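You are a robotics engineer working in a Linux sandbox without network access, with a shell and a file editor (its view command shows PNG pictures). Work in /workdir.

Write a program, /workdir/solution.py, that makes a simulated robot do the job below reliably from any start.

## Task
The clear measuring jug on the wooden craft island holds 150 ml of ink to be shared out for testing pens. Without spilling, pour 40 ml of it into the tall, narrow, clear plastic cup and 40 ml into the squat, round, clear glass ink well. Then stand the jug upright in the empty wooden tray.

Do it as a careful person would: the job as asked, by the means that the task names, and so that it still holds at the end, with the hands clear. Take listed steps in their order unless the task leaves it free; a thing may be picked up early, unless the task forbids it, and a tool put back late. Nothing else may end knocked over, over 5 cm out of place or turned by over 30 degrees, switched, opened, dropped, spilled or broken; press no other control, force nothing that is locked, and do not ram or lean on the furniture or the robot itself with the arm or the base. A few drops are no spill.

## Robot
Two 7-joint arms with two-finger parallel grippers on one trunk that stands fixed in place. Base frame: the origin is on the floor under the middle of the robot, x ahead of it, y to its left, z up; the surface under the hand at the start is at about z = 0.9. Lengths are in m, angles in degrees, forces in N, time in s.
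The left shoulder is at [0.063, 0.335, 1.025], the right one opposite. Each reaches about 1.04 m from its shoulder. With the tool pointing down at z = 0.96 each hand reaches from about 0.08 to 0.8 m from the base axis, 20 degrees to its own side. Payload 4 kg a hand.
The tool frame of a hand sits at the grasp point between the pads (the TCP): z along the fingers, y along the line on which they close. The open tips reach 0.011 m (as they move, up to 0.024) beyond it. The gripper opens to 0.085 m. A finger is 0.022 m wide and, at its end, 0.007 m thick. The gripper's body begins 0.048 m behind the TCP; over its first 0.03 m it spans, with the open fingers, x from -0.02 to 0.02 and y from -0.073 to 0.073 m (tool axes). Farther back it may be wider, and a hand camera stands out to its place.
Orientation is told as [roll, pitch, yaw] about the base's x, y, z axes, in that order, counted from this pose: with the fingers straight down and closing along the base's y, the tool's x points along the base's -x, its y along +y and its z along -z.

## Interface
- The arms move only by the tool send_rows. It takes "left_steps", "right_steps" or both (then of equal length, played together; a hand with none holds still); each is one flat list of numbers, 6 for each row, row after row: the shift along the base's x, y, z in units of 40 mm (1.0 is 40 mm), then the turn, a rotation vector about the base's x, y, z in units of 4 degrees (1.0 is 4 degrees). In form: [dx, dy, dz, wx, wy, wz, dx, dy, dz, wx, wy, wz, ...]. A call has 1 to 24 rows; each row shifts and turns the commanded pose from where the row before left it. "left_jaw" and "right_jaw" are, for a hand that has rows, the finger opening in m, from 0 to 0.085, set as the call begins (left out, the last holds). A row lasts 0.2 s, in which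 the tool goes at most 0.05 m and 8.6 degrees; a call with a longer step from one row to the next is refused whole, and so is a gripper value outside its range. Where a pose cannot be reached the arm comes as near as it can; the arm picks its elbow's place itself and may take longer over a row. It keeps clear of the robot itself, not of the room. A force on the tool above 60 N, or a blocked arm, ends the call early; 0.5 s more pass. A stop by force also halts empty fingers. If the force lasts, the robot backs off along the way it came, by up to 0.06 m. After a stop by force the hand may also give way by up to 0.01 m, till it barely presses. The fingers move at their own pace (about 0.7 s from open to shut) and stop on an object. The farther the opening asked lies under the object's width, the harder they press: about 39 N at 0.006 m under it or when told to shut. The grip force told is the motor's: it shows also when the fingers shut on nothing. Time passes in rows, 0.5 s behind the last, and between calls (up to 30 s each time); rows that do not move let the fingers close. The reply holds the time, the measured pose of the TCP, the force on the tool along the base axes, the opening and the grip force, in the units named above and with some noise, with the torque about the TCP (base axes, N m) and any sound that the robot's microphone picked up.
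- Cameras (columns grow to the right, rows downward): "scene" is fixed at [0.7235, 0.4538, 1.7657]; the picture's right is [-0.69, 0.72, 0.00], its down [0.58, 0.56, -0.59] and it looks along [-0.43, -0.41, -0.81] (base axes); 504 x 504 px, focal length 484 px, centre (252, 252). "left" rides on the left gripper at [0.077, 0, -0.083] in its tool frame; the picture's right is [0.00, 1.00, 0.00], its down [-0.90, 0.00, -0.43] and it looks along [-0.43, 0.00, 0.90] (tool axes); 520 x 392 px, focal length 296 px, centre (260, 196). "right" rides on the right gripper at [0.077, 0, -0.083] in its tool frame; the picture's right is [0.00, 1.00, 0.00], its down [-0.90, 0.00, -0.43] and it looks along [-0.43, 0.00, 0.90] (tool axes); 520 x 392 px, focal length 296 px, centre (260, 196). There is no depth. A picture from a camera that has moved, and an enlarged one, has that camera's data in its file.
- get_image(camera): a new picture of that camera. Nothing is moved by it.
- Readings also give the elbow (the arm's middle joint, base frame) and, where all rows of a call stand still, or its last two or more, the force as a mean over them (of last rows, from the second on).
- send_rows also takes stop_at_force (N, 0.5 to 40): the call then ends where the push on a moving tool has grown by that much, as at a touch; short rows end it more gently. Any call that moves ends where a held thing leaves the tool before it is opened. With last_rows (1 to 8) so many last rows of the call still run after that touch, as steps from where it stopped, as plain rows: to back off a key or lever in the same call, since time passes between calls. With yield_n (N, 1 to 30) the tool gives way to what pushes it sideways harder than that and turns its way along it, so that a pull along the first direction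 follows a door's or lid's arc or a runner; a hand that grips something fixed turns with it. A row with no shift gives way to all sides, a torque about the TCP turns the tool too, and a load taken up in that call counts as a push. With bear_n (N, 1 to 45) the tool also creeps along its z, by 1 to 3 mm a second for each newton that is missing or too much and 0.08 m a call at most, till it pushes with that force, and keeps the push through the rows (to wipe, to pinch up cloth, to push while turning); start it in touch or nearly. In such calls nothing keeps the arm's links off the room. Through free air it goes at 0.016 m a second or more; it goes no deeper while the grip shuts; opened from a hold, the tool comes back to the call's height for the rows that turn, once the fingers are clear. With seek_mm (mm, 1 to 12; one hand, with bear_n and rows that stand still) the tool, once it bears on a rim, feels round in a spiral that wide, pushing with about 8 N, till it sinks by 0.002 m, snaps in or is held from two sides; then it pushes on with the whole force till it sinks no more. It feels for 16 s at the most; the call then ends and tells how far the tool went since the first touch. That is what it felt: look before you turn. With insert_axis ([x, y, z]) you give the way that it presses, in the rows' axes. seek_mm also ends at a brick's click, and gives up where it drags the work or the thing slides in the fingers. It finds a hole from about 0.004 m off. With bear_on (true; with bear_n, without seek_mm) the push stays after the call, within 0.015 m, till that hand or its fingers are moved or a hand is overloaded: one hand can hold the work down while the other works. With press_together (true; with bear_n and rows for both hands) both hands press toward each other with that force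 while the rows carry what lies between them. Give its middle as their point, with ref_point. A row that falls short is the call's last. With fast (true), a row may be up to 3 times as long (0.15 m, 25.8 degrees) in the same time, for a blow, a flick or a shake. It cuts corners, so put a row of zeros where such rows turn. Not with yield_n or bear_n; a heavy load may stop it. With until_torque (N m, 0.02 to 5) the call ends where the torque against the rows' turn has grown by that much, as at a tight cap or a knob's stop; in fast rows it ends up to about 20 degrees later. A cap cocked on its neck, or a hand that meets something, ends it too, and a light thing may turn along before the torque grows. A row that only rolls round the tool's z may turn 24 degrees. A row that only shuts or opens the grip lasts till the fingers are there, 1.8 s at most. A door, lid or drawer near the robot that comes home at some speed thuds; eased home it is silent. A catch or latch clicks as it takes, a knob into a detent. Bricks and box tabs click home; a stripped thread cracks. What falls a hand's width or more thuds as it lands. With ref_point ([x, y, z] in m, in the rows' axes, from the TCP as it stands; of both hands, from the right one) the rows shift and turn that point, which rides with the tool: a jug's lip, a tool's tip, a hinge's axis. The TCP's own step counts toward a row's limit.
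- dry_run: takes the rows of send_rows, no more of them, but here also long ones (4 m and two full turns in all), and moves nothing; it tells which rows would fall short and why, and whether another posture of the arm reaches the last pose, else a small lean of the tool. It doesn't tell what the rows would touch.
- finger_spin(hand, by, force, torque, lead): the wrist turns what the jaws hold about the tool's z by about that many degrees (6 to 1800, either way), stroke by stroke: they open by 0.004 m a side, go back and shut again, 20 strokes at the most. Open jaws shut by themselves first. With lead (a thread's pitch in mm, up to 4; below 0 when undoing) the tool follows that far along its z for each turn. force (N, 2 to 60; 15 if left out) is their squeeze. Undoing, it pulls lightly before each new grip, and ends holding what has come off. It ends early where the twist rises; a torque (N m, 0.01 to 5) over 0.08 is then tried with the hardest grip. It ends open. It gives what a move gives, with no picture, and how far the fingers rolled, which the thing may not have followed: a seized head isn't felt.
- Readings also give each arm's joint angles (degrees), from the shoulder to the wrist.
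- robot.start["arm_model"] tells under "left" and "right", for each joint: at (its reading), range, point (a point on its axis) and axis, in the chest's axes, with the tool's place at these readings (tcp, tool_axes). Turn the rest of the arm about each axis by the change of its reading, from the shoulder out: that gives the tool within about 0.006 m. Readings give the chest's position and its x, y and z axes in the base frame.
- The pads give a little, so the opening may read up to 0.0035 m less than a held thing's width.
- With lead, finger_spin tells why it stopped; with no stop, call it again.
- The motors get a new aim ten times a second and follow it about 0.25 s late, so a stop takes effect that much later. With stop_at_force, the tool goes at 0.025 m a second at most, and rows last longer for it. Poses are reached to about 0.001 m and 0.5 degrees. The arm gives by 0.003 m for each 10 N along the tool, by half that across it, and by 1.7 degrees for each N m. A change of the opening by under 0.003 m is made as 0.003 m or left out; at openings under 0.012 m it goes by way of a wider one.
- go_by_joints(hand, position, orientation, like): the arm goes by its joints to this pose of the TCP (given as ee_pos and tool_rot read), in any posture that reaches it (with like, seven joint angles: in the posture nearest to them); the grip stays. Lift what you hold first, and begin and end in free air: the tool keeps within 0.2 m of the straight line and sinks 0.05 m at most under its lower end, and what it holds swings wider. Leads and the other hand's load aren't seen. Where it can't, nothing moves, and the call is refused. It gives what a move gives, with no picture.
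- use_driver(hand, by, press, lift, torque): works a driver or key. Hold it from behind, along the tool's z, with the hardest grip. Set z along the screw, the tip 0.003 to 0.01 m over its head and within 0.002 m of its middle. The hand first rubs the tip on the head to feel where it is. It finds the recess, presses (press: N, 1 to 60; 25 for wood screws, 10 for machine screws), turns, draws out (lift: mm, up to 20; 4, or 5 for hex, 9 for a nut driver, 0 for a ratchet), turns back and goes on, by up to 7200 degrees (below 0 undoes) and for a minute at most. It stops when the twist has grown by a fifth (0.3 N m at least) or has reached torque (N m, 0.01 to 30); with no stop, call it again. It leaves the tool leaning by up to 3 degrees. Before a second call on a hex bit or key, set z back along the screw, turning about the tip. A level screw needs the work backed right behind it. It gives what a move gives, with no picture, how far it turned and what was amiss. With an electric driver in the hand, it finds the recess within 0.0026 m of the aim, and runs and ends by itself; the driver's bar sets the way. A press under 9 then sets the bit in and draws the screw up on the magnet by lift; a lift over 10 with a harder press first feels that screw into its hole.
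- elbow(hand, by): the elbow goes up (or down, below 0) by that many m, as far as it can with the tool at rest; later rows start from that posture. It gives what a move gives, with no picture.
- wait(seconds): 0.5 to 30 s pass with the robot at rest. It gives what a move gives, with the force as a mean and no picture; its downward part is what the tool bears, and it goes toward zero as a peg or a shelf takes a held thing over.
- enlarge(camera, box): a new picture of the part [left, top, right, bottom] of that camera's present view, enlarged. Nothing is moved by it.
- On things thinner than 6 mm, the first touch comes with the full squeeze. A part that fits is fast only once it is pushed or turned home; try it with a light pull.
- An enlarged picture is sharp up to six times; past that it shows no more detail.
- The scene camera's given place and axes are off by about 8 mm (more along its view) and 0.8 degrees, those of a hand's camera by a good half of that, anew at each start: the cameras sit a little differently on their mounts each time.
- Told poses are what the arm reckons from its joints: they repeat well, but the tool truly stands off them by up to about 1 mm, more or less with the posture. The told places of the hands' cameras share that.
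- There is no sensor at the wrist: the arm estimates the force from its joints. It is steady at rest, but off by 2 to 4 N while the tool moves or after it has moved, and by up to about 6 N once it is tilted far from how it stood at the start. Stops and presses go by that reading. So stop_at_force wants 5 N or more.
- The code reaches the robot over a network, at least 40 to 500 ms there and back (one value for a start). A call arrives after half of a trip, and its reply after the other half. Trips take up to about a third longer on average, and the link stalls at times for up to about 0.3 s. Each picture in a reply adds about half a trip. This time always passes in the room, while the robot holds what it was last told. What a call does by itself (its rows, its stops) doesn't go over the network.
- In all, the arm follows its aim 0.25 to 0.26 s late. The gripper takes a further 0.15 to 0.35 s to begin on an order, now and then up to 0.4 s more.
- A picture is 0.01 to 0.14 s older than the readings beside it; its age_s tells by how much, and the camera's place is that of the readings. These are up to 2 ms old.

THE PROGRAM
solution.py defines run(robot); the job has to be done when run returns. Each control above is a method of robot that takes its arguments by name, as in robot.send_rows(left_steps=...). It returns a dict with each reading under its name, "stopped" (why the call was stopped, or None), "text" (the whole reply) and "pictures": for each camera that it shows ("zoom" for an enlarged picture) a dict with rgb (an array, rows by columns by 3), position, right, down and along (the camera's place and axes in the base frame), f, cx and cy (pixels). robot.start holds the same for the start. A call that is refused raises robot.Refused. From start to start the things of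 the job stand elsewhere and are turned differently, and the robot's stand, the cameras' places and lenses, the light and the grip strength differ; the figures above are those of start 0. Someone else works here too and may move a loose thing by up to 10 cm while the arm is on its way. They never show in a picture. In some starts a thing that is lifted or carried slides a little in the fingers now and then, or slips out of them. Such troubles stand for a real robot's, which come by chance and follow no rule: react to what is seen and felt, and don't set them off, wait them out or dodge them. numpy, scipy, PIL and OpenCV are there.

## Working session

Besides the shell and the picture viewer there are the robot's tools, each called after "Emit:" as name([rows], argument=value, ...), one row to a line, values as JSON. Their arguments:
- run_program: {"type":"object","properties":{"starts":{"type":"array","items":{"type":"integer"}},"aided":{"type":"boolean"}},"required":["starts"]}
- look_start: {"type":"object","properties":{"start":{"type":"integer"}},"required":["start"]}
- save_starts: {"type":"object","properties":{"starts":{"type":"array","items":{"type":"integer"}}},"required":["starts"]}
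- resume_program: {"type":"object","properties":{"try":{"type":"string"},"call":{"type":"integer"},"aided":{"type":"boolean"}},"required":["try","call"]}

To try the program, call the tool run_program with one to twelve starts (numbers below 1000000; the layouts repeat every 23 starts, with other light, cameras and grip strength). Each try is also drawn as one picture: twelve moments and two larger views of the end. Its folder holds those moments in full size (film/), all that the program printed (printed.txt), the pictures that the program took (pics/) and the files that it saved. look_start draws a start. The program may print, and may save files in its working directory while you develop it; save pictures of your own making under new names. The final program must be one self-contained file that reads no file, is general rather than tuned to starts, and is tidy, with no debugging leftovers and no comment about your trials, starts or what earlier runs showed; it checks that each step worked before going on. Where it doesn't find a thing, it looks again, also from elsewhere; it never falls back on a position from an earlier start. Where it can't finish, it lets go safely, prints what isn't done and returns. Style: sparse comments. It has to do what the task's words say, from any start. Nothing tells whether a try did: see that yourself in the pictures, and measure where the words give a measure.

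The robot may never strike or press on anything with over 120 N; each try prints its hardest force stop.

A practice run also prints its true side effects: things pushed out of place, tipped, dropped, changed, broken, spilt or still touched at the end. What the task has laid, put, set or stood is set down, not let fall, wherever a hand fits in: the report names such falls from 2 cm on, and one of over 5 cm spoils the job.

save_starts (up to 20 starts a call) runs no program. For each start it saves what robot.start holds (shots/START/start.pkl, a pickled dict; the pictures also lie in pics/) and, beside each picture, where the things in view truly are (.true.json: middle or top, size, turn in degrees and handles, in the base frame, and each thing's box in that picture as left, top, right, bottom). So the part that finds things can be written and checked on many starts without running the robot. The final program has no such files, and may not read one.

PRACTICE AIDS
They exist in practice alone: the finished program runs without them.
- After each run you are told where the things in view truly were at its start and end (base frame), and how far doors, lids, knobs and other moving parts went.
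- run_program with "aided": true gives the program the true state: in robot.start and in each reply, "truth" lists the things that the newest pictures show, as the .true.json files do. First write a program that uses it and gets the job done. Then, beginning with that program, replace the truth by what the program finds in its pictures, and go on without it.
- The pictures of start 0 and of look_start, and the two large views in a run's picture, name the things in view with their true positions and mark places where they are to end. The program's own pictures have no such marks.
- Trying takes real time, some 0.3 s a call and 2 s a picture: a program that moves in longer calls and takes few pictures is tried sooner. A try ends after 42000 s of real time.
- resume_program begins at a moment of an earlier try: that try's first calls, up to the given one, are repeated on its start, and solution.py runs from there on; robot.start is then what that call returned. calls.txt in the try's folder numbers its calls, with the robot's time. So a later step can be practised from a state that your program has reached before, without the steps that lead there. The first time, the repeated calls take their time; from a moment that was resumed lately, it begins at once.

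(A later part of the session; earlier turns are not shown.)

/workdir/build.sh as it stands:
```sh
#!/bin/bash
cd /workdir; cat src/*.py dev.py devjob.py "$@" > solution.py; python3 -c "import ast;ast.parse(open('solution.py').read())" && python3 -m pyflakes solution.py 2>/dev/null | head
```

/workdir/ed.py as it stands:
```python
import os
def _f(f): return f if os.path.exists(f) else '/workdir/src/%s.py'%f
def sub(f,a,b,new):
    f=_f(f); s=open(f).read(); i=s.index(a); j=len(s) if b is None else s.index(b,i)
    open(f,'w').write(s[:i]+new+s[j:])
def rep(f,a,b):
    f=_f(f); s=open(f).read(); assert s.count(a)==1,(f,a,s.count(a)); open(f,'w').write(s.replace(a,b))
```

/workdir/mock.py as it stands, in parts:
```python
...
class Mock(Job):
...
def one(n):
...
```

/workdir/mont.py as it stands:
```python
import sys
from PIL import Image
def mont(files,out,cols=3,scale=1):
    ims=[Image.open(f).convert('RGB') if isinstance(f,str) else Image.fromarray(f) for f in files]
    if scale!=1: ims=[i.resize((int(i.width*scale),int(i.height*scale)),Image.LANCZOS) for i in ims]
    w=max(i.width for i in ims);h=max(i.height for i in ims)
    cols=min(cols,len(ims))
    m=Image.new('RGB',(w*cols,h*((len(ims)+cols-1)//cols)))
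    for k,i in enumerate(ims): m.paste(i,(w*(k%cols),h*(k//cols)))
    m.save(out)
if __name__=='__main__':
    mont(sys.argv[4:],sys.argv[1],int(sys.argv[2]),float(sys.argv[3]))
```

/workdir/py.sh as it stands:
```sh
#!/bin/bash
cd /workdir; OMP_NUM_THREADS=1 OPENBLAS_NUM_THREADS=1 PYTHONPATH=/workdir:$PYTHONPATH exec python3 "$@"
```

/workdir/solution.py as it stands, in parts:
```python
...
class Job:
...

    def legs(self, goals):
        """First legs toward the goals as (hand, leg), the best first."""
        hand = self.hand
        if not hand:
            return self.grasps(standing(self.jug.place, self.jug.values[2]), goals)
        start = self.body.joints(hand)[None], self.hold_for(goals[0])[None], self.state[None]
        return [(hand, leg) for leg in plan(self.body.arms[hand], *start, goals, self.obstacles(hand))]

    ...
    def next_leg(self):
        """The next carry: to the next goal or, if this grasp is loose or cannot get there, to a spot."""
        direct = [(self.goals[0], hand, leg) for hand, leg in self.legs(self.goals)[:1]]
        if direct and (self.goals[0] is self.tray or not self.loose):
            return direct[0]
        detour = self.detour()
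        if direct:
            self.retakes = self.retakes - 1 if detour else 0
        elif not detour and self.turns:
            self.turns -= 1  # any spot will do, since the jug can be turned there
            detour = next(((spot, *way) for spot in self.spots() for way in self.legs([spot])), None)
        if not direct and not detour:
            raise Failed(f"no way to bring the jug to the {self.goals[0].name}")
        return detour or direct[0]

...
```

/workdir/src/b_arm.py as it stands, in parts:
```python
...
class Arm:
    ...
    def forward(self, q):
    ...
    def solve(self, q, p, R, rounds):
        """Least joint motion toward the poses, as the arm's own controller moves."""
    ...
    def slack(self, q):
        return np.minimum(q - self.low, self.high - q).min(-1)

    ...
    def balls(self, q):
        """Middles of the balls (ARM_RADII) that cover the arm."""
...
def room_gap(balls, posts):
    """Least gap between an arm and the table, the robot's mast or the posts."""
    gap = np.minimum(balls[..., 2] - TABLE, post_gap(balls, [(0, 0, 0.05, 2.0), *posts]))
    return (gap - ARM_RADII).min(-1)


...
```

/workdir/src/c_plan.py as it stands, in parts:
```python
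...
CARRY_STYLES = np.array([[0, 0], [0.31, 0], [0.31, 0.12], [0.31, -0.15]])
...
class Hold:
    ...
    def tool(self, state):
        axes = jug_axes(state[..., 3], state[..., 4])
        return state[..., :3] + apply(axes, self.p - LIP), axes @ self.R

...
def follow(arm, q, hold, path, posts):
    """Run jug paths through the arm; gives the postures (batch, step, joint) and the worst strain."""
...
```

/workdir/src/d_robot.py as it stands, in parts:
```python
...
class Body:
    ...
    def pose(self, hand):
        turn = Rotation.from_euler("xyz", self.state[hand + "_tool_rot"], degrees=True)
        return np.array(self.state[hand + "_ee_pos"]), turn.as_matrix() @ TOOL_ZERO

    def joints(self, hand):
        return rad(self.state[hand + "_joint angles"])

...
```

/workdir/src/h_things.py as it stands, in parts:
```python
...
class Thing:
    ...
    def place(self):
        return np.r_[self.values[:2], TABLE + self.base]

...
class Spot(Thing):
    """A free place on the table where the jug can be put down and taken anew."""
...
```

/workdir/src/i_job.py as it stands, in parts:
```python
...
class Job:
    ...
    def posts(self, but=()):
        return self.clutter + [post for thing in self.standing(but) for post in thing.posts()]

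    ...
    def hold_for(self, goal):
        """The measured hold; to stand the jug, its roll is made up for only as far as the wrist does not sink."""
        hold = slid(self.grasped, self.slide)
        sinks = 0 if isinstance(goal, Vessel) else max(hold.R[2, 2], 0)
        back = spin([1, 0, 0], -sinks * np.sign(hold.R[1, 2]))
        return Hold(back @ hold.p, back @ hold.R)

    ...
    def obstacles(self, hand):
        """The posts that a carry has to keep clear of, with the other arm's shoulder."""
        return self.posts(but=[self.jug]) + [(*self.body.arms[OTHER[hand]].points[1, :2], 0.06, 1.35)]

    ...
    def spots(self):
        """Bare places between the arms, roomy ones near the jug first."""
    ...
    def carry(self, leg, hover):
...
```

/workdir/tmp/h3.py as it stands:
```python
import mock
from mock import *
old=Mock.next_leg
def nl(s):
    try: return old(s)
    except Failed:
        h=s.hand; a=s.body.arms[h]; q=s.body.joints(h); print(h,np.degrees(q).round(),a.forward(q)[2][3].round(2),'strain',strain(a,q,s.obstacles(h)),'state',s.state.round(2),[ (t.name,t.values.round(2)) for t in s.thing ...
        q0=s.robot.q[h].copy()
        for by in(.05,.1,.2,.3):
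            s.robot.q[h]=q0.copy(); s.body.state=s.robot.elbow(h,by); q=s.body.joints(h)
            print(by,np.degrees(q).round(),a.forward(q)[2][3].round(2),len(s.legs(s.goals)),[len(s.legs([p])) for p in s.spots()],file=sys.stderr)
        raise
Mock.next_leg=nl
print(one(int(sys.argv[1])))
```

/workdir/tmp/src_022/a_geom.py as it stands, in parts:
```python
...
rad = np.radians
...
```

```bash
cd /workdir && sleep 45; head -2 /tmp/bash_jobs.1000/c4436b3fc8cc/stdout | cut -c1-250; grep -c . /tmp/bash_jobs.1000/c4436b3fc8cc/stdout; grep -E "FAILED|CRASH|\{|failed" /tmp/bash_jobs.1000/c4436b3fc8cc/stdout | cut -c1-250; ./py.sh tmp/h3.py 70 2>&1 | cut -c1-400
```

```text
(38, 'ok', "ok cupL0:3 cup3 b125 cup2 b125 well1 b125 spot1 trayL0:1 tray1  0.9  -0.23  0.88  1.52 mv:cup t236 cpu24  ['the cup is 0.062 m from where it wa']")
48 ok turnL90 cupR0:3 cup3 b90 cup3 b125 well2 b125 tray1  0.81 -0.17  0.72  1.76 mv:cup t235 cpu56  ['the cup is 0.089 m from where it wa']
27
70 FAILED no way to bring the jug to the cup cupR12:3 cup3 b108 ~5 ~15 ELBOW1.25 ELBOW1.36 ELBOW1.43  0.63 -0.28  0.55  1.33 mv: t79 cpu15  ['no way to bring the jug to the cup.', 'no way to bring the jug to the cup.']
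right [ 65.  15. -17. 117. -27. -39. -25.] [ 0.11 -0.23  1.43] strain 0.8908996995444332 state [ 0.37  0.22  1.08 -3.63  0.87] [('jug', array([ 0.62,  0.25, -4.33])), ('cup', array([ 0.38,  0.21, -0.81])), ('ink well', array([ 0.64, -0.03,  0.87])), ('tray', array([ 0.44, -0.17,  0.04]))]
0.05 [ 72.  15.  -8. 117. -25. -38. -28.] [ 0.1  -0.23  1.43] 0 [0, 0, 0, 0, 0, 0]
0.1 [ 72.  15.  -8. 117. -25. -38. -28.] [ 0.1  -0.23  1.43] 0 [0, 0, 0, 0, 0, 0]
0.2 [ 72.  15.  -8. 117. -25. -38. -28.] [ 0.1  -0.23  1.43] 0 [0, 0, 0, 0, 0, 0]
0.3 [ 72.  15.  -8. 117. -25. -38. -28.] [ 0.1  -0.23  1.43] 0 [0, 0, 0, 0, 0, 0]
(70, 'FAILED no way to bring the jug to the cup', "FAILED no way to bring the jug to the cup cupR12:3 cup3 b108 ~5 ~15 ELBOW1.25 ELBOW1.36 ELBOW1.43 ELBOW1.43 ELBOW1.43 ELBOW1.43 ELBOW1.43  0.63 -0.28  0.55  1.33 mv: t79 cpu20  ['no way to bring the jug to the cup.', 'no way to bring the jug to the cup.']")
```

```bash
cd /workdir && cat > tmp/h4.py <<'EOF'
import mock
from mock import *
old=Mock.next_leg
def nl(s):
    try: return old(s)
    except (Failed,Again):
        h=s.hand; a=s.body.arms[h]; q=s.body.joints(h); posts=s.obstacles(h); b=a.balls(q)
        P=lambda *x:print(*x,file=sys.stderr)
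        P(h,np.degrees(q).round(),'slack',np.degrees(a.slack(q)).round(),'gap',room_gap(b,posts).round(3),[round(float(room_gap(b,[p])),3) for p in posts if room_gap(b,[p])<.04],'slide',np.degrees(s.slide[2]))
        P('tool',s.body.pose(h)[0].round(2),'wrist',a.forward(q)[2][5].round(2),'shoulder post',posts[-1])
        for goal in [s.cup,*list(s.spots())[:3],Spot(s.jug.place)]:
            hold=s.hold_for(goal)[None]; p,R=hold.tool(s.state[None]); q1,m=a.solve(q[None],p,R,8); P(goal.name,goal.place.round(2),'after rehold: gap',room_gap(a.balls(q1),posts).round(3),'slack',np.degrees(a.slack(q1)).round(),m.round(4))
            turns=rad(np.arange(-240,241,10)); i,turn,style=(g.ravel() for g in np.meshgrid(range(1),turns,range(4)))
            visit,fault=goal.visit(a,s.state[3]+turn,posts); path=carry(a,hold[i],s.state[None][i],visit[:,0],goal.hover,CARRY_STYLES[style],16)
            post,worst=follow(a,q[None][i],hold[i],np.concatenate([path,visit],1),posts); w=np.maximum(worst,fault); k=w.argmin()
            P('  best',w[k].round(2),np.degrees(turn[k]),style[k],'gap',room_gap(a.balls(post[k]),posts).round(3),'slack',np.degrees(a.slack(post[k])).round())
        raise SystemExit
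Mock.next_leg=nl
print(one(int(sys.argv[1])))
EOF
./py.sh tmp/h4.py 70 2>&1 | cut -c1-300
```

```text
right [ 27.  39. -81. 116. -40. -61.  16.] slack 29.0 gap 0.013 [0.013, 0.013, 0.013, 0.013, 0.013, 0.013, 0.013, 0.013, 0.013, 0.013, 0.013, 0.013, 0.013, 0.013, 0.013, 0.013, 0.013, 0.013, 0.013, 0.013, 0.013, 0.013, 0.013, 0.013] slide 15.175338996211417
tool [0.25 0.28 1.19] wrist [0.12 0.   1.22] shoulder post (np.float64(0.062400000000000004), np.float64(0.3349), 0.06, 1.35)
cup [0.38 0.21 0.9 ] after rehold: gap [-0.027] slack [27.] [0.]
  best 2.49 -10.0 3 gap [-0.027 -0.027 -0.026 -0.019  0.     0.025  0.007 -0.008 -0.018 -0.021 -0.015 -0.002  0.018  0.001 -0.013 -0.02  -0.02  -0.018 -0.01  -0.004 -0.02 ] slack [27. 27. 28. 32. 38. 41. 42. 43. 43. 42. 40. 36. 33. 31. 29. 28. 21. 22. 25. 25. 22.]
free spot [0.37 0.08 0.9 ] after rehold: gap [-0.014] slack [28.] [0.]
  best 1.94 29.999999999999996 0 gap [-0.014 -0.014 -0.013 -0.009  0.001  0.018  0.041  0.065  0.065  0.065  0.065  0.065  0.065  0.065  0.065  0.065  0.016] slack [28. 28. 28. 26. 24. 21. 17. 13.  9.  5.  2.  0.  0.  0.  0.  0.  0.]
free spot [0.43 0.09 0.9 ] after rehold: gap [-0.014] slack [28.] [0.]
  best 1.94 -50.0 1 gap [-0.014 -0.014 -0.013 -0.012 -0.01  -0.006 -0.001  0.006  0.015  0.024  0.033  0.041  0.047  0.049  0.043  0.041 -0.006] slack [28. 28. 28. 29. 30. 31. 33. 32. 28. 23. 18. 14. 11.  9.  8.  8.  5.]
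free spot [0.47 0.04 0.9 ] after rehold: gap [-0.014] slack [28.] [0.]
  best 1.94 -70.0 1 gap [-0.014 -0.014 -0.013 -0.009 -0.002  0.009  0.023  0.04   0.059  0.065  0.065  0.065  0.051  0.039  0.033  0.031 -0.013] slack [28. 28. 28. 29. 31. 33. 34. 30. 26. 20. 15. 11.  8.  5.  3.  3.  2.]
free spot [0.62 0.25 0.9 ] after rehold: gap [-0.014] slack [28.] [0.]
  best 1.94 -59.99999999999999 0 gap [-0.014 -0.014 -0.013 -0.009  0.001  0.017  0.041  0.065  0.065  0.065  0.062  0.065  0.065  0.065  0.056  0.052  0.021] slack [28. 28. 28. 30. 32. 36. 38. 36. 34. 33. 32. 32. 33. 27. 16. 11. 11.]
```

```bash
cd /workdir && cat > tmp/e33.py <<'EOF'
from ed import *
rep('i_job','''    def legs(self, goals):
''','''    def legs(self, goals, hold=None):
''')
rep('i_job','''self.body.joints(hand)[None], self.hold_for(goals[0])[None], self.state[None]''','''self.body.joints(hand)[None], (hold or self.hold_for(goals[0]))[None], self.state[None]''')
rep('i_job','''            detour = next(((spot, *way) for spot in self.spots() for way in self.legs([spot])), None)
''','''            detour = next(((spot, *way) for hold in (None, self.hold) for spot in self.spots()
                           for way in self.legs([spot], hold)), None)
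''')
EOF
./py.sh tmp/e33.py; timeout 400 ./py.sh mock.py "[70,38]" 2>&1 | cut -c1-350; cat > tmp/vary24.py <<'EOF'
def vary(n):
    global strain
    if n==1024:
        def strain(arm,q,posts): return np.maximum((rad(16) - arm.slack(q)) / rad(11), (0.035 - room_gap(arm.balls(q), posts)) / 0.025)
EOF
./build.sh tmp/vary24.py; grep -n "^def run" solution.py; python3 -c "
for n in list(range(1035,1058)): print(n,n%23,end='; ')"
```

```text
70 ok cupR12:3 cup3 b108 ~5 ~15 spot1 cup1 b125 ~7 cup2 b125 ~5 ~4 well2 noside well2 noside well2 b90 tray1 noside ~20 tray1 noside  0.79 -0.28  0.55  1.71 mv: t287 cpu28  ['the ink well cannot be watched ther', 'the ink well cannot be watched ther']
38 ok cupL0:3 cup3 b125 cup2 b125 well1 b125 spot1 trayL0:1 tray1  0.9  -0.23  0.88  1.52 mv:cup t236 cpu21  ['the cup is 0.062 m from where it wa']
failed 0 of 2
1646:def run(robot):
1705:def run(robot):
1035 0; 1036 1; 1037 2; 1038 3; 1039 4; 1040 5; 1041 6; 1042 7; 1043 8; 1044 9; 1045 10; 1046 11; 1047 12; 1048 13; 1049 14; 1050 15; 1051 16; 1052 17; 1053 18; 1054 19; 1055 20; 1056 21; 1057 22; 
```

```bash
cd /workdir && ls runs | tail -3 && tail -5 solution.py
```

```text
022_start1028
022_start1034
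023_start1024
    finally: print(j.body.state['time_s']); r.save()
def vary(n):
    global strain
    if n==1024:
        def strain(arm,q,posts): return np.maximum((rad(16) - arm.slack(q)) / rad(11), (0.035 - room_gap(arm.balls(q), posts)) / 0.025)
```

Emit:
run_program(starts=[1024,1036,1037,1039,1042,1043,1047,1048,1049,1052,1053,1054])

```text
start 1024: the program ran to its end; ended at 256 s after 119 calls; force stops 0; side effects: none; picture: runs/024_start1024/film.png
truly, at the start (base frame, m): measuring jug middle [0.493, 0.234, 0.972], turned 124.0 degrees; pen cup middle [0.586, 0.076, 0.942], turned -16.0 degrees; ink well middle [0.398, -0.036, 0.923], turned -133.0 degrees; finished work tray middle [0.461, -0.275, 0.917], turned -85.0 degrees; paste pump middle [0.549, -0.471, 1.044], slid to -0.0 (shut 0.0, open 0.013)
truly, at the end (base frame, m): measuring jug middle [0.478, -0.276, 0.98], turned 178.0 degrees; pen cup middle [0.586, 0.076, 0.942], turned -16.0 degrees; ink well middle [0.398, -0.036, 0.923], turned -133.0 degrees; finished work tray middle [0.461, -0.275, 0.917], turned -85.0 degrees; paste pump middle [0.549, -0.471, 1.044], slid to -0.0 (shut 0.0, open 0.013); paste dispenser middle [0.53, -0.471, 0.956], turned 90.0 degrees; wrapping cloth middle [0.56, 0.52, 0.9], its own corners [[0.399, 0.341, 0.9], [0.739, 0.359, 0.9], [0.721, 0.699, 0.9], [0.381, 0.681, 0.9]], 100% lying open; paste pot middle [0.63, -0.471, 0.923], turned 0.0 degrees
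truly, parts that move: paste pump slides from 0 (shut) to 13 (open) mm: -0 at the start, -0 to -0 on the way, -0 at the end
left [] 42.0 40.3
256.3

start 1036: the program ran to its end; ended at 247 s after 112 calls; force stops 0; side effects: none; picture: runs/024_start1036/film.png
truly, at the start (base frame, m): measuring jug middle [0.593, 0.257, 0.972], turned -85.0 degrees; pen cup middle [0.387, 0.183, 0.942], turned -120.0 degrees; ink well middle [0.573, -0.069, 0.923], turned -24.0 degrees; finished work tray middle [0.484, -0.22, 0.917], turned 0.0 degrees; paste pump middle [0.503, -0.4, 1.044], slid to -0.0 (shut 0.0, open 0.013); paste dispenser middle [0.484, -0.4, 0.956], turned 90.0 degrees; wrapping cloth middle [0.56, 0.57, 0.9], its own corners [[0.399, 0.391, 0.9], [0.739, 0.409, 0.9], [0.721, 0.749, 0.9], [0.381, 0.731, 0.9]], 100% lying open
truly, at the end (base frame, m): measuring jug middle [0.468, -0.189, 0.98], turned 162.0 degrees; pen cup middle [0.387, 0.183, 0.942], turned -120.0 degrees; ink well middle [0.573, -0.069, 0.923], turned -24.0 degrees; finished work tray middle [0.484, -0.22, 0.917], turned 0.0 degrees; paste pump middle [0.503, -0.4, 1.044], slid to -0.0 (shut 0.0, open 0.013); paste dispenser middle [0.484, -0.4, 0.956], turned 90.0 degrees; paste pot middle [0.584, -0.4, 0.923], turned 0.0 degrees; wrapping cloth middle [0.56, 0.57, 0.9], its own corners [[0.399, 0.391, 0.9], [0.739, 0.409, 0.9], [0.721, 0.749, 0.9], [0.381, 0.731, 0.9]], 100% lying open
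truly, parts that move: paste pump slides from 0 (shut) to 13 (open) mm: -0 at the start, -0 to -0 on the way, -0 at the end
left [] 39.0 39.6
246.6

start 1037: the program ran to its end; ended at 344 s after 150 calls; force stops 0; side effects: none; picture: runs/024_start1037/film.png
truly, at the start (base frame, m): measuring jug middle [0.491, 0.344, 0.972], turned -84.0 degrees; pen cup middle [0.324, -0.164, 0.942], turned -149.0 degrees; ink well middle [0.377, 0.07, 0.923], turned 2.0 degrees; finished work tray middle [0.48, -0.307, 0.917], turned 0.0 degrees; paste pump middle [0.499, -0.487, 1.044], slid to -0.0 (shut 0.0, open 0.013); ink swab middle [0.65, 0.184, 0.904], turned 90.0 degrees
truly, at the end (base frame, m): measuring jug middle [0.439, -0.286, 0.98], turned -2.0 degrees; pen cup middle [0.324, -0.164, 0.942], turned -149.0 degrees; ink well middle [0.377, 0.07, 0.923], turned 2.0 degrees; finished work tray middle [0.48, -0.307, 0.917], turned 0.0 degrees; paste pump middle [0.499, -0.487, 1.044], slid to -0.0 (shut 0.0, open 0.013); paste dispenser middle [0.48, -0.487, 0.956], turned 90.0 degrees; paste pot middle [0.58, -0.487, 0.923], turned 0.0 degrees; wrapping cloth middle [0.51, 0.62, 0.9], its own corners [[0.349, 0.441, 0.9], [0.689, 0.459, 0.9], [0.671, 0.799, 0.9], [0.331, 0.781, 0.9]], 100% lying open
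truly, parts that move: paste pump slides from 0 (shut) to 13 (open) mm: -0 at the start, -0 to -0 on the way, -0 at the end
left [] 42.5 39.8
343.9

start 1039: the program ran to its end; ended at 354 s after 140 calls; force stops 0; side effects: none; picture: runs/024_start1039/film.png
truly, at the start (base frame, m): measuring jug middle [0.514, 0.24, 0.972], turned -164.0 degrees; pen cup middle [0.36, 0.182, 0.942], turned -48.0 degrees; ink well middle [0.533, 0.078, 0.923], turned 112.0 degrees; finished work tray middle [0.454, -0.15, 0.917], turned 138.0 degrees; paste pump middle [0.499, -0.363, 1.044], slid to -0.0 (shut 0.0, open 0.013); paste dispenser middle [0.48, -0.363, 0.956], turned 90.0 degrees; wrapping cloth middle [0.51, 0.57, 0.9], its own corners [[0.349, 0.391, 0.9], [0.689, 0.409, 0.9], [0.671, 0.749, 0.9], [0.331, 0.731, 0.9]], 100% lying open; paste pot middle [0.58, -0.363, 0.923], turned 0.0 degrees; ink swab middle [0.65, 0.134, 0.904], turned 90.0 degrees
truly, at the end (base frame, m): measuring jug middle [0.444, -0.132, 0.98], turned 156.0 degrees; pen cup middle [0.36, 0.182, 0.942], turned -48.0 degrees; ink well middle [0.533, 0.078, 0.923], turned 112.0 degrees; finished work tray middle [0.454, -0.15, 0.917], turned 138.0 degrees; paste pump middle [0.499, -0.363, 1.044], slid to -0.0 (shut 0.0, open 0.013); paste dispenser middle [0.48, -0.363, 0.956], turned 90.0 degrees; wrapping cloth middle [0.51, 0.57, 0.9], its own corners [[0.349, 0.391, 0.9], [0.689, 0.409, 0.9], [0.671, 0.749, 0.9], [0.331, 0.731, 0.9]], 100% lying open; paste pot middle [0.58, -0.363, 0.923], turned 0.0 degrees
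truly, parts that move: paste pump slides from 0 (shut) to 13 (open) mm: -0 at the start, -0 to -0 on the way, -0 at the end
left [] 40.3 37.8
353.6

start 1042: the program ran to its end; ended at 303 s after 125 calls; force stops 0; side effects: none; picture: runs/024_start1042/film.png
truly, at the start (base frame, m): measuring jug middle [0.517, 0.251, 0.972], turned 121.0 degrees; pen cup middle [0.449, 0.044, 0.942], turned -160.0 degrees; ink well middle [0.597, 0.088, 0.923], turned -72.0 degrees; finished work tray middle [0.528, -0.176, 0.917], turned -48.0 degrees; paste pump middle [0.52, -0.4, 1.044], slid to -0.0 (shut 0.0, open 0.013); paste dispenser middle [0.501, -0.4, 0.956], turned 90.0 degrees
truly, at the end (base frame, m): measuring jug middle [0.528, -0.184, 0.98], turned 79.0 degrees; pen cup middle [0.449, 0.044, 0.942], turned -160.0 degrees; ink well middle [0.597, 0.088, 0.923], turned -72.0 degrees; finished work tray middle [0.528, -0.176, 0.917], turned -48.0 degrees; paste pump middle [0.52, -0.4, 1.044], slid to -0.0 (shut 0.0, open 0.013); paste dispenser middle [0.501, -0.4, 0.956], turned 90.0 degrees; paste pot middle [0.601, -0.4, 0.923], turned 0.0 degrees; wrapping cloth middle [0.56, 0.57, 0.9], its own corners [[0.399, 0.391, 0.9], [0.739, 0.409, 0.9], [0.721, 0.749, 0.9], [0.381, 0.731, 0.9]], 100% lying open
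truly, parts that move: paste pump slides from 0 (shut) to 13 (open) mm: -0 at the start, -0 to -0 on the way, -0 at the end
Planning anew: the ink well cannot be watched there.
left [] 38.3 38.8
302.7

start 1043: the program ran to its end; ended at 375 s after 147 calls; force stops 0; side effects: none; picture: runs/024_start1043/film.png
truly, at the start (base frame, m): measuring jug middle [0.503, 0.285, 0.972], turned 89.0 degrees; pen cup middle [0.406, 0.109, 0.942], turned 153.0 degrees; ink well middle [0.526, 0.129, 0.923], turned -138.0 degrees; finished work tray middle [0.387, -0.098, 0.917], turned 160.0 degrees; ink swab middle [0.6, 0.134, 0.904], turned 90.0 degrees; wrapping cloth middle [0.46, 0.57, 0.9], its own corners [[0.299, 0.391, 0.9], [0.639, 0.409, 0.9], [0.621, 0.749, 0.9], [0.281, 0.731, 0.9]], 100% lying open; swatch card middle [0.65, -0.01, 0.901], turned 0.0 degrees; paste dispenser middle [0.43, -0.36, 0.956], turned 90.0 degrees
truly, at the end (base frame, m): measuring jug middle [0.379, -0.095, 0.98], turned -33.0 degrees; pen cup middle [0.406, 0.109, 0.942], turned 153.0 degrees; ink well middle [0.526, 0.129, 0.923], turned -138.0 degrees; finished work tray middle [0.387, -0.098, 0.917], turned 161.0 degrees; paste pump middle [0.449, -0.36, 1.044], slid to -0.0 (shut 0.0, open 0.013); paste dispenser middle [0.43, -0.36, 0.956], turned 90.0 degrees; paste pot middle [0.53, -0.36, 0.923], turned 0.0 degrees; wrapping cloth middle [0.46, 0.57, 0.9], its own corners [[0.299, 0.391, 0.9], [0.639, 0.409, 0.9], [0.621, 0.749, 0.9], [0.281, 0.731, 0.9]], 100% lying open
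truly, parts that move: paste pump slides from 0 (shut) to 13 (open) mm: -0 at the start, -0 to -0 on the way, -0 at the end
left [] 40.2 40.0
374.8

start 1047: the program ran to its end; ended at 347 s after 148 calls; force stops 0; side effects: none; picture: runs/024_start1047/film.png
truly, at the start (base frame, m): measuring jug middle [0.493, 0.234, 0.972], turned 124.0 degrees; pen cup middle [0.586, 0.076, 0.942], turned -16.0 degrees; ink well middle [0.398, -0.036, 0.923], turned -133.0 degrees; finished work tray middle [0.461, -0.275, 0.917], turned -85.0 degrees; paste dispenser middle [0.53, -0.471, 0.956], turned 90.0 degrees
truly, at the end (base frame, m): measuring jug middle [0.443, -0.248, 0.98], turned 59.0 degrees; pen cup middle [0.586, 0.076, 0.942], turned -16.0 degrees; ink well middle [0.398, -0.036, 0.923], turned -133.0 degrees; finished work tray middle [0.461, -0.275, 0.917], turned -85.0 degrees; paste pump middle [0.549, -0.471, 1.044], slid to -0.0 (shut 0.0, open 0.013); paste dispenser middle [0.53, -0.471, 0.956], turned 90.0 degrees; wrapping cloth middle [0.56, 0.52, 0.9], its own corners [[0.399, 0.341, 0.9], [0.739, 0.359, 0.9], [0.721, 0.699, 0.9], [0.381, 0.681, 0.9]], 100% lying open; paste pot middle [0.63, -0.471, 0.923], turned 0.0 degrees
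truly, parts that move: paste pump slides from 0 (shut) to 13 (open) mm: -0 at the start, -0 to -0 on the way, -0 at the end
left [] 41.1 38.3
347.1

start 1048: the program ran to its end; ended at 240 s after 111 calls; force stops 0; side effects: none; picture: runs/024_start1048/film.png
truly, at the start (base frame, m): measuring jug middle [0.537, 0.186, 0.972], turned 13.0 degrees; pen cup middle [0.447, 0.054, 0.942], turned -29.0 degrees; ink well middle [0.576, -0.136, 0.923], turned 67.0 degrees; finished work tray middle [0.521, -0.318, 0.917], turned -180.0 degrees; ink swab middle [0.65, 0.084, 0.904], turned 90.0 degrees; paste dispenser middle [0.48, -0.496, 0.956], turned 90.0 degrees
truly, at the end (base frame, m): measuring jug middle [0.476, -0.305, 0.98], turned 42.0 degrees; pen cup middle [0.447, 0.054, 0.942], turned -29.0 degrees; ink well middle [0.576, -0.136, 0.923], turned 67.0 degrees; finished work tray middle [0.521, -0.318, 0.917], turned -180.0 degrees; paste pump middle [0.499, -0.496, 1.044], slid to -0.0 (shut 0.0, open 0.013); paste dispenser middle [0.48, -0.496, 0.956], turned 90.0 degrees; wrapping cloth middle [0.51, 0.52, 0.9], its own corners [[0.349, 0.341, 0.9], [0.689, 0.359, 0.9], [0.671, 0.699, 0.9], [0.331, 0.681, 0.9]], 100% lying open; paste pot middle [0.58, -0.496, 0.923], turned 0.0 degrees
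truly, parts that move: paste pump slides from 0 (shut) to 13 (open) mm: -0 at the start, -0 to -0 on the way, -0 at the end
left [] 43.0 38.5
240.0

start 1049: the program ran to its end; ended at 223 s after 106 calls; force stops 0; side effects: none; picture: runs/024_start1049/film.png
truly, at the start (base frame, m): measuring jug middle [0.404, 0.3, 0.972], turned -171.0 degrees; pen cup middle [0.493, 0.167, 0.942], turned 47.0 degrees; ink well middle [0.556, 0.042, 0.923], turned -133.0 degrees; finished work tray middle [0.39, -0.149, 0.917], turned -5.0 degrees; paste pump middle [0.395, -0.35, 1.044], slid to -0.0 (shut 0.0, open 0.013); paste dispenser middle [0.376, -0.35, 0.956], turned 90.0 degrees; swatch card middle [0.65, 0.04, 0.901], turned 0.0 degrees; paste pot middle [0.476, -0.35, 0.923], turned 0.0 degrees; ink swab middle [0.6, 0.184, 0.904], turned 90.0 degrees
truly, at the end (base frame, m): measuring jug middle [0.396, -0.152, 0.98], turned 175.0 degrees; pen cup middle [0.493, 0.167, 0.942], turned 47.0 degrees; ink well middle [0.556, 0.042, 0.923], turned -133.0 degrees; finished work tray middle [0.39, -0.149, 0.917], turned -5.0 degrees; paste pump middle [0.395, -0.35, 1.044], slid to -0.0 (shut 0.0, open 0.013); paste dispenser middle [0.376, -0.35, 0.956], turned 90.0 degrees; paste pot middle [0.476, -0.35, 0.923], turned 0.0 degrees; wrapping cloth middle [0.46, 0.62, 0.9], its own corners [[0.299, 0.441, 0.9], [0.639, 0.459, 0.9], [0.621, 0.799, 0.9], [0.281, 0.781, 0.9]], 100% lying open
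truly, parts that move: paste pump slides from 0 (shut) to 13 (open) mm: -0 at the start, -0 to -0 on the way, -0 at the end
left [] 37.9 40.2
222.5

start 1052: the program ran to its end; ended at 259 s after 112 calls; force stops 0; side effects: none; picture: runs/024_start1052/film.png
truly, at the start (base frame, m): measuring jug middle [0.508, 0.142, 0.972], turned 140.0 degrees; pen cup middle [0.48, -0.001, 0.942], turned -95.0 degrees; ink well middle [0.33, 0.121, 0.923], turned 67.0 degrees; finished work tray middle [0.42, -0.22, 0.917], turned 0.0 degrees; paste pump middle [0.439, -0.4, 1.044], slid to -0.0 (shut 0.0, open 0.013); paste dispenser middle [0.42, -0.4, 0.956], turned 90.0 degrees; ink swab middle [0.65, 0.134, 0.904], turned 90.0 degrees
truly, at the end (base frame, m): measuring jug middle [0.375, -0.204, 0.98], turned -39.0 degrees; pen cup middle [0.48, -0.001, 0.942], turned -95.0 degrees; ink well middle [0.33, 0.121, 0.923], turned 67.0 degrees; finished work tray middle [0.42, -0.22, 0.917], turned 0.0 degrees; paste pump middle [0.439, -0.4, 1.044], slid to -0.0 (shut 0.0, open 0.013); paste dispenser middle [0.42, -0.4, 0.956], turned 90.0 degrees; paste pot middle [0.52, -0.4, 0.923], turned 0.0 degrees; wrapping cloth middle [0.51, 0.57, 0.9], its own corners [[0.349, 0.391, 0.9], [0.689, 0.409, 0.9], [0.671, 0.749, 0.9], [0.331, 0.731, 0.9]], 100% lying open
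truly, parts that move: paste pump slides from 0 (shut) to 13 (open) mm: -0 at the start, -0 to -0 on the way, -0 at the end
left [] 41.4 38.6
258.5

start 1053: the program ran to its end; ended at 231 s after 110 calls; force stops 0; side effects: none; picture: runs/024_start1053/film.png
truly, at the start (base frame, m): measuring jug middle [0.446, 0.232, 0.972], turned 149.0 degrees; pen cup middle [0.625, 0.18, 0.942], turned 97.0 degrees; ink well middle [0.377, -0.001, 0.923], turned -121.0 degrees; finished work tray middle [0.554, -0.121, 0.917], turned 100.0 degrees; paste pump middle [0.549, -0.361, 1.044], slid to -0.0 (shut 0.0, open 0.013); paste dispenser middle [0.53, -0.361, 0.956], turned 90.0 degrees
truly, at the end (base frame, m): measuring jug middle [0.549, -0.059, 0.98], turned 173.0 degrees; pen cup middle [0.625, 0.18, 0.942], turned 97.0 degrees; ink well middle [0.377, -0.001, 0.923], turned -121.0 degrees; finished work tray middle [0.554, -0.121, 0.917], turned 99.0 degrees; paste pump middle [0.549, -0.361, 1.044], slid to -0.0 (shut 0.0, open 0.013); paste dispenser middle [0.53, -0.361, 0.956], turned 90.0 degrees; wrapping cloth middle [0.56, 0.57, 0.9], its own corners [[0.399, 0.391, 0.9], [0.739, 0.409, 0.9], [0.721, 0.749, 0.9], [0.381, 0.731, 0.9]], 100% lying open
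truly, parts that move: paste pump slides from 0 (shut) to 13 (open) mm: -0 at the start, -0 to -0 on the way, -0 at the end
left [] 40.1 38.0
231.3

start 1054: the program ran to its end; ended at 315 s after 138 calls; force stops 0; side effects: none; picture: runs/024_start1054/film.png
truly, at the start (base frame, m): measuring jug middle [0.385, 0.212, 0.972], turned -36.0 degrees; pen cup middle [0.331, 0.051, 0.942], turned -107.0 degrees; ink well middle [0.557, 0.066, 0.923], turned 106.0 degrees; finished work tray middle [0.477, -0.17, 0.917], turned 28.0 degrees; paste pump middle [0.499, -0.485, 1.044], slid to -0.0 (shut 0.0, open 0.013); ink swab middle [0.65, 0.134, 0.904], turned 90.0 degrees; paste dispenser middle [0.48, -0.485, 0.956], turned 90.0 degrees
truly, at the end (base frame, m): measuring jug middle [0.446, -0.16, 0.98], turned 19.0 degrees; pen cup middle [0.331, 0.051, 0.942], turned -107.0 degrees; ink well middle [0.557, 0.066, 0.923], turned 107.0 degrees; finished work tray middle [0.477, -0.17, 0.917], turned 28.0 degrees; paste pump middle [0.499, -0.485, 1.044], slid to -0.0 (shut 0.0, open 0.013); paste dispenser middle [0.48, -0.485, 0.956], turned 90.0 degrees; wrapping cloth middle [0.51, 0.57, 0.9], its own corners [[0.349, 0.391, 0.9], [0.689, 0.409, 0.9], [0.671, 0.749, 0.9], [0.331, 0.731, 0.9]], 100% lying open; paste pot middle [0.58, -0.485, 0.923], turned 0.0 degrees
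truly, parts that move: paste pump slides from 0 (shut) to 13 (open) mm: -0 at the start, -0 to -0 on the way, -0 at the end
left [] 38.2 39.4
314.5
```

```bash
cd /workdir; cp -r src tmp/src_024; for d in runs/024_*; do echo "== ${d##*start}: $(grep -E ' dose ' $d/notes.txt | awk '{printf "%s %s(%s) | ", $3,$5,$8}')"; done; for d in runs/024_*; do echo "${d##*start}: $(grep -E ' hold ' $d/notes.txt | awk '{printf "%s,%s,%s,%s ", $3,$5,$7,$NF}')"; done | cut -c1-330
```

```text
== 1024: 72.20 +24.3(b81) | 71.40 +6.6(b70) | 72.35 +6.6(b70) | 71.55 +4.6(b74) | 75.10 +17.3(b71) | 76.00 +12.6(b74) | 76.70 +10.4(b77) | 
== 1036: 72.20 +22.2(b81) | 71.85 +8.7(b74) | 72.60 +8.0(b74) | 75.05 +18.8(b75) | 75.60 +10.6(b75) | 76.50 +10.3(b77) | 
== 1037: 72.20 +22.6(b81) | 71.75 +7.6(b74) | 72.70 +12.3(b74) | 75.10 +19.2(b70) | 75.60 +10.6(b69) | 76.45 +10.0(b71) | 
== 1039: 72.20 +21.1(b81) | 72.15 +10.5(b77) | 72.60 +8.7(b75) | 75.20 +18.0(b75) | 75.95 +13.2(b77) | 76.30 +6.6(b76) | 
== 1042: 72.20 +22.3(b81) | 71.85 +9.5(b74) | 72.40 +6.5(b72) | 75.00 +17.3(b75) | 75.90 +12.5(b78) | 76.50 +9.0(b80) | 
== 1043: 72.20 +20.6(b81) | 72.30 +11.3(b78) | 72.60 +8.3(b76) | 75.25 +18.8(b76) | 75.80 +10.4(b76) | 76.70 +10.8(b79) | 
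== 1047: 72.20 +22.9(b81) | 71.75 +9.9(b73) | 72.15 +8.3(b70) | 74.85 +15.7(b68) | 76.15 +13.2(b75) | 76.80 +9.5(b78) | 
== 1048: 72.20 +20.2(b81) | 72.30 +9.9(b78) | 73.00 +12.9(b79) | 75.45 +19.9(b75) | 75.75 +9.6(b73) | 76.75 +9.1(b75) | 
== 1049: 72.20 +17.6(b81) | 72.90 +20.3(b84) | 75.10 +20.0(b77) | 75.30 +10.4(b74) | 76.10 +9.7(b75) | 
== 1052: 72.20 +23.3(b81) | 71.60 +6.8(b72) | 72.65 +11.4(b73) | 75.05 +18.9(b71) | 75.60 +10.9(b71) | 76.35 +8.8(b72) | 
== 1053: 72.20 +24.4(b81) | 71.35 +5.1(b70) | 72.65 +10.6(b72) | 75.00 +17.6(b72) | 75.85 +11.9(b75) | 76.65 +8.5(b79) | 
== 1054: 72.20 +20.0(b81) | 72.40 +13.3(b79) | 72.35 +4.8(b75) | 75.15 +18.9(b78) | 75.70 +12.8(b78) | 76.00 +7.7(b76) | 
1024: y2,r-4,m0.22,w9.5 y1,r-4,m0.19,w9.5 y1,r-4,m0.21,w9.5 y2,r-5,m0.22,w9.5 y2,r-4,m0.20,w9.5 y2,r-4,m0.27,w9.5 y3,r-4,m0.31,w9.5 y7,r-4,m0.29,w9.2 y7,r-5,m0.30,w9.2 y5,r-4,m0.30,w9.5 
1036: y8,r0,m0.23,w9.6 y9,r0,m0.24,w9.6 y8,r0,m0.24,w9.6 y8,r-0,m0.24,w9.6 y8,r-0,m0.21,w9.6 y8,r0,m0.24,w9.6 y8,r0,m0.24,w9.6 y8,r0,m0.23,w9.6 y9,r0,m0.22,w9.6 
1037: y5,r0,m0.19,w9.7 y6,r0,m0.18,w9.7 y6,r0,m0.18,w9.7 y6,r0,m0.18,w9.7 y3,r-0,m0.12,w9.7 y4,r-0,m0.14,w9.7 y1,r0,m0.14,w9.7 y2,r-0,m0.15,w9.7 y1,r0,m0.23,w9.7 y1,r0,m0.27,w9.7 
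1039: y-1,r1,m0.22,w9.7 y-1,r0,m0.23,w9.7 y-2,r0,m0.22,w9.7 y1,r-2,m0.23,w9.7 y4,r-1,m0.22,w9.7 y3,r-1,m0.24,w9.7 y3,r-1,m0.23,w9.7 y2,r-0,m0.22,w9.7 y7,r-4,m0.23,w9.7 
1042: y2,r1,m0.21,w9.6 y2,r1,m0.18,w9.6 y2,r1,m0.19,w9.6 y3,r1,m0.18,w9.6 y2,r0,m0.21,w9.6 y3,r0,m0.21,w9.6 y6,r1,m0.19,w9.6 y5,r2,m0.19,w9.6 y3,r0,m0.19,w9.6 
1043: y0,r1,m0.20,w9.7 y0,r0,m0.23,w9.7 y0,r0,m0.23,w9.7 y-0,r0,m0.22,w9.7 y0,r0,m0.21,w9.7 y1,r0,m0.25,w9.7 y1,r0,m0.26,w9.7 y3,r-0,m0.26,w9.7 y3,r0,m0.29,w9.7 
1047: y-2,r1,m0.27,w9.7 y-2,r0,m0.25,w9.7 y-2,r1,m0.27,w9.7 y-2,r1,m0.29,w9.7 y2,r-0,m0.28,w9.7 y-4,r3,m0.31,w9.7 y-4,r2,m0.32,w9.7 y-5,r3,m0.31,w9.7 y-9,r4,m0.28,w9.7 y2,r-0,m0.21,w9.7 
1048: y1,r0,m0.25,w9.6 y1,r0,m0.25,w9.6 y1,r0,m0.25,w9.6 y1,r0,m0.25,w9.6 y0,r0,m0.25,w9.6 y1,r0,m0.25,w9.6 y1,r0,m0.25,w9.6 y2,r0,m0.24,w9.6 y0,r0,m0.29,w9.6 
1049: y4,r-3,m0.17,w9.6 y3,r-5,m0.22,w9.6 y1,r-5,m0.22,w9.6 y1,r-5,m0.21,w9.6 y1,r-5,m0.21,w9.6 y1,r-5,m0.20,w9.6 y3,r-4,m0.21,w9.6 y4,r-4,m0.21,w9.6 
1052: y-1,r0,m0.23,w9.5 y-2,r0,m0.27,w9.5 y-2,r0,m0.25,w9.5 y-2,r-0,m0.25,w9.5 y-2,r0,m0.25,w9.5 y-2,r0,m0.28,w9.5 y-2,r0,m0.27,w9.5 y-2,r0,m0.27,w9.5 y0,r0,m0.23,w9.5 
1053: y0,r0,m0.20,w9.5 y0,r0,m0.20,w9.5 y-2,r1,m0.22,w9.5 y1,r1,m0.22,w9.5 y-5,r2,m0.18,w9.1 y-6,r1,m0.21,w9.1 y-1,r-1,m0.21,w9.5 y-0,r-2,m0.21,w9.5 y-1,r0,m0.17,w9.5 
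1054: y0,r0,m0.19,w9.6 y2,r0,m0.24,w9.6 y3,r0,m0.22,w9.6 y2,r0,m0.23,w9.6 y1,r0,m0.23,w9.6 y1,r0,m0.24,w9.6 y-0,r1,m0.24,w9.6 y0,r0,m0.23,w9.6 y0,r1,m0.28,w9.6 
```

View /workdir/runs/024_start1048/film.png

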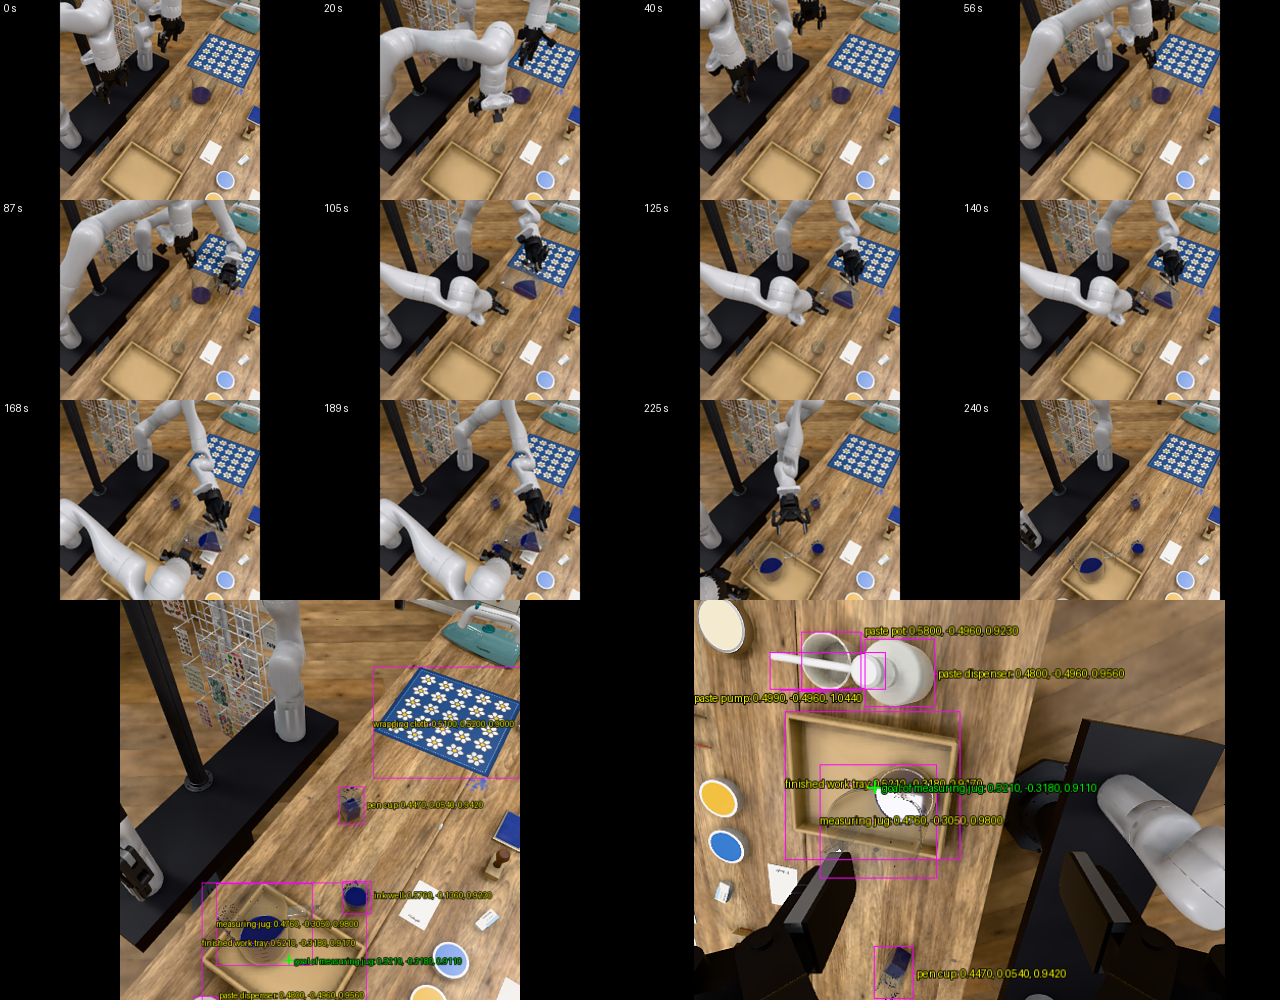

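```bash
cd /workdir && cat lab.py | head -40; for r in 018 019 020 021 024; do for d in runs/${r}_*; do [ -f $d/notes.txt ] && grep -m1 -E ' dose ' $d/notes.txt | awk -v s=${d##*start} '{printf "%s:%s%s ", s,$3,$5}'; done; echo; done; cat tmp/u4.py | head -40
```

```text
import glob,pickle,time,os,sys
for f in sorted(glob.glob('/workdir/src/*.py')): exec(compile(open(f).read(),f,'exec'))
from mont import mont
np.set_printoptions(linewidth=200,suppress=True,precision=3)
def load(run):
    L=pickle.load(open(run+'/log.pkl','rb')); M={h:np.zeros(6) for h in OTHER}; V=[]; T={}; st=L[0][2]
    for tag,k,r in L:
        if 'left_ee_pos' in r: st=r
        for t in r.get('truth',[]): T[t['name']]=t
        for c,p in r.get('pictures',{}).items():
            h=k['camera'] if c=='zoom' else c
            if h=='scene': continue
            v=View(p,M[h]); v.tag=tag.split(':')[-1]; v.hand=h; v.zoom=c=='zoom'; v.truth=dict(T); v.state=st; V.append(v)
    if os.path.exists(run+'/mount.pkl'):
        for h,m in pickle.load(open(run+'/mount.pkl','rb')).items(): M[h][:]=m
    return V,M
def survey(V): return [v for v in V if not v.zoom and v.tag in('start','s0','s1','s2')]
def jugtruth(T):
    j=T['measuring jug']; yaw=rad(j['yaw']); J=np.array(j['centre'])-.0135*heading(yaw); J[2]=TABLE; return J,yaw
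RUNS=sorted(glob.glob('runs/011_*'))
def draw(v,P,lines=None,im=None,col=(255,0,0),k=2,dots=False):
    if im is None: im=cv2.resize(v.rgb,None,fx=k,fy=k,interpolation=cv2.INTER_CUBIC)
    a,b,s,_=trace(v,P,lines); u=v.project(P); u=u[a]*(1-s)+u[b]*s
    for p in (v.project(P) if dots else u[::2]): cv2.circle(im,tuple(np.clip(((p+.5)*k-.5)*16,-1e6,1e6).astype(int).tolist()),16,col,-1,cv2.LINE_AA,4)
    return im
def plane(v,origin,ax,ay,w,h,res=.00025):
    g=origin+np.arange(0,w,res)[None,:,None]*ax+np.arange(0,h,res)[:,None,None]*ay
    return sample(v.rgb,v.project(g))
NAMES={'jug':'measuring jug','cup':'pen cup','ink well':'ink well','tray':'finished work tray'}
def true_values(T,th):
    if th.name=='jug': J,y=jugtruth(T); return np.r_[J[:2],y]
    t=T[NAMES[th.name]]; return np.r_[t['centre'][:2],rad(t['yaw'])]
def err(x,T,th):
    if x is None: return 'none'
    d=x-true_values(T,th); per={'jug':360,'cup':90,'ink well':1e-9,'tray':180}[th.name]
    return '%5.1f %5.1f %4.0f'%(d[0]*1000,d[1]*1000,(np.degrees(d[2])+per/2)%per-per/2)
def events(run):
    """notes with the views taken since the previous note"""
    L=pickle.load(open(run+'/log.pkl','rb')); M={h:np.zeros(6) for h in OTHER}; T={}; st=L[0][2]; out=[]; V=[]; ALL=[]
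    for tag,k,r in L:
261:72.20+21.6 289:72.20+20.0 290:72.20+21.5 293:72.20+21.0 294:72.20+20.5 295:72.20+23.5 296:72.20+23.6 297:72.20+20.4 298:72.20+19.2 300:72.20+23.0 301:72.20+24.4 303:72.20+20.1 



1024:72.20+24.3 1036:72.20+22.2 1037:72.20+22.6 1039:72.20+21.1 1042:72.20+22.3 1043:72.20+20.6 1047:72.20+22.9 1048:72.20+20.2 1049:72.20+17.6 1052:72.20+23.3 1053:72.20+24.4 1054:72.20+20.0 
from lab import *
L=pickle.load(open('runs/%s/log.pkl'%sys.argv[1],'rb')); t0,t1=float(sys.argv[2]),float(sys.argv[3]); t=0
for tag,k,r in L:
    t=r.get('time_s',t)
    if not t0<=t<=t1 or 'left_ee_pos' not in r: continue
    h=k.get('hand','left' if 'left_steps' in k else 'right')
    T={t['name']:t for t in r.get('truth',[])}
    s=' '.join('%s y%d t%d'%(T[n]['centre'],T[n]['yaw'],T[n]['tilt']) for n in('measuring jug',) if n in T)
    print(tag[:4],'%.0f'%t,h[0],k.get(h+'_jaw',''),np.round(r[h+'_ee_pos'],3),np.round(r[h+'_ft_force']),r[h+'_grip_width'],(r['stopped'] or '')[:20],s,np.round(r[h+'_joint angles']).astype(int) if len(sys.argv)>4 else '')
```

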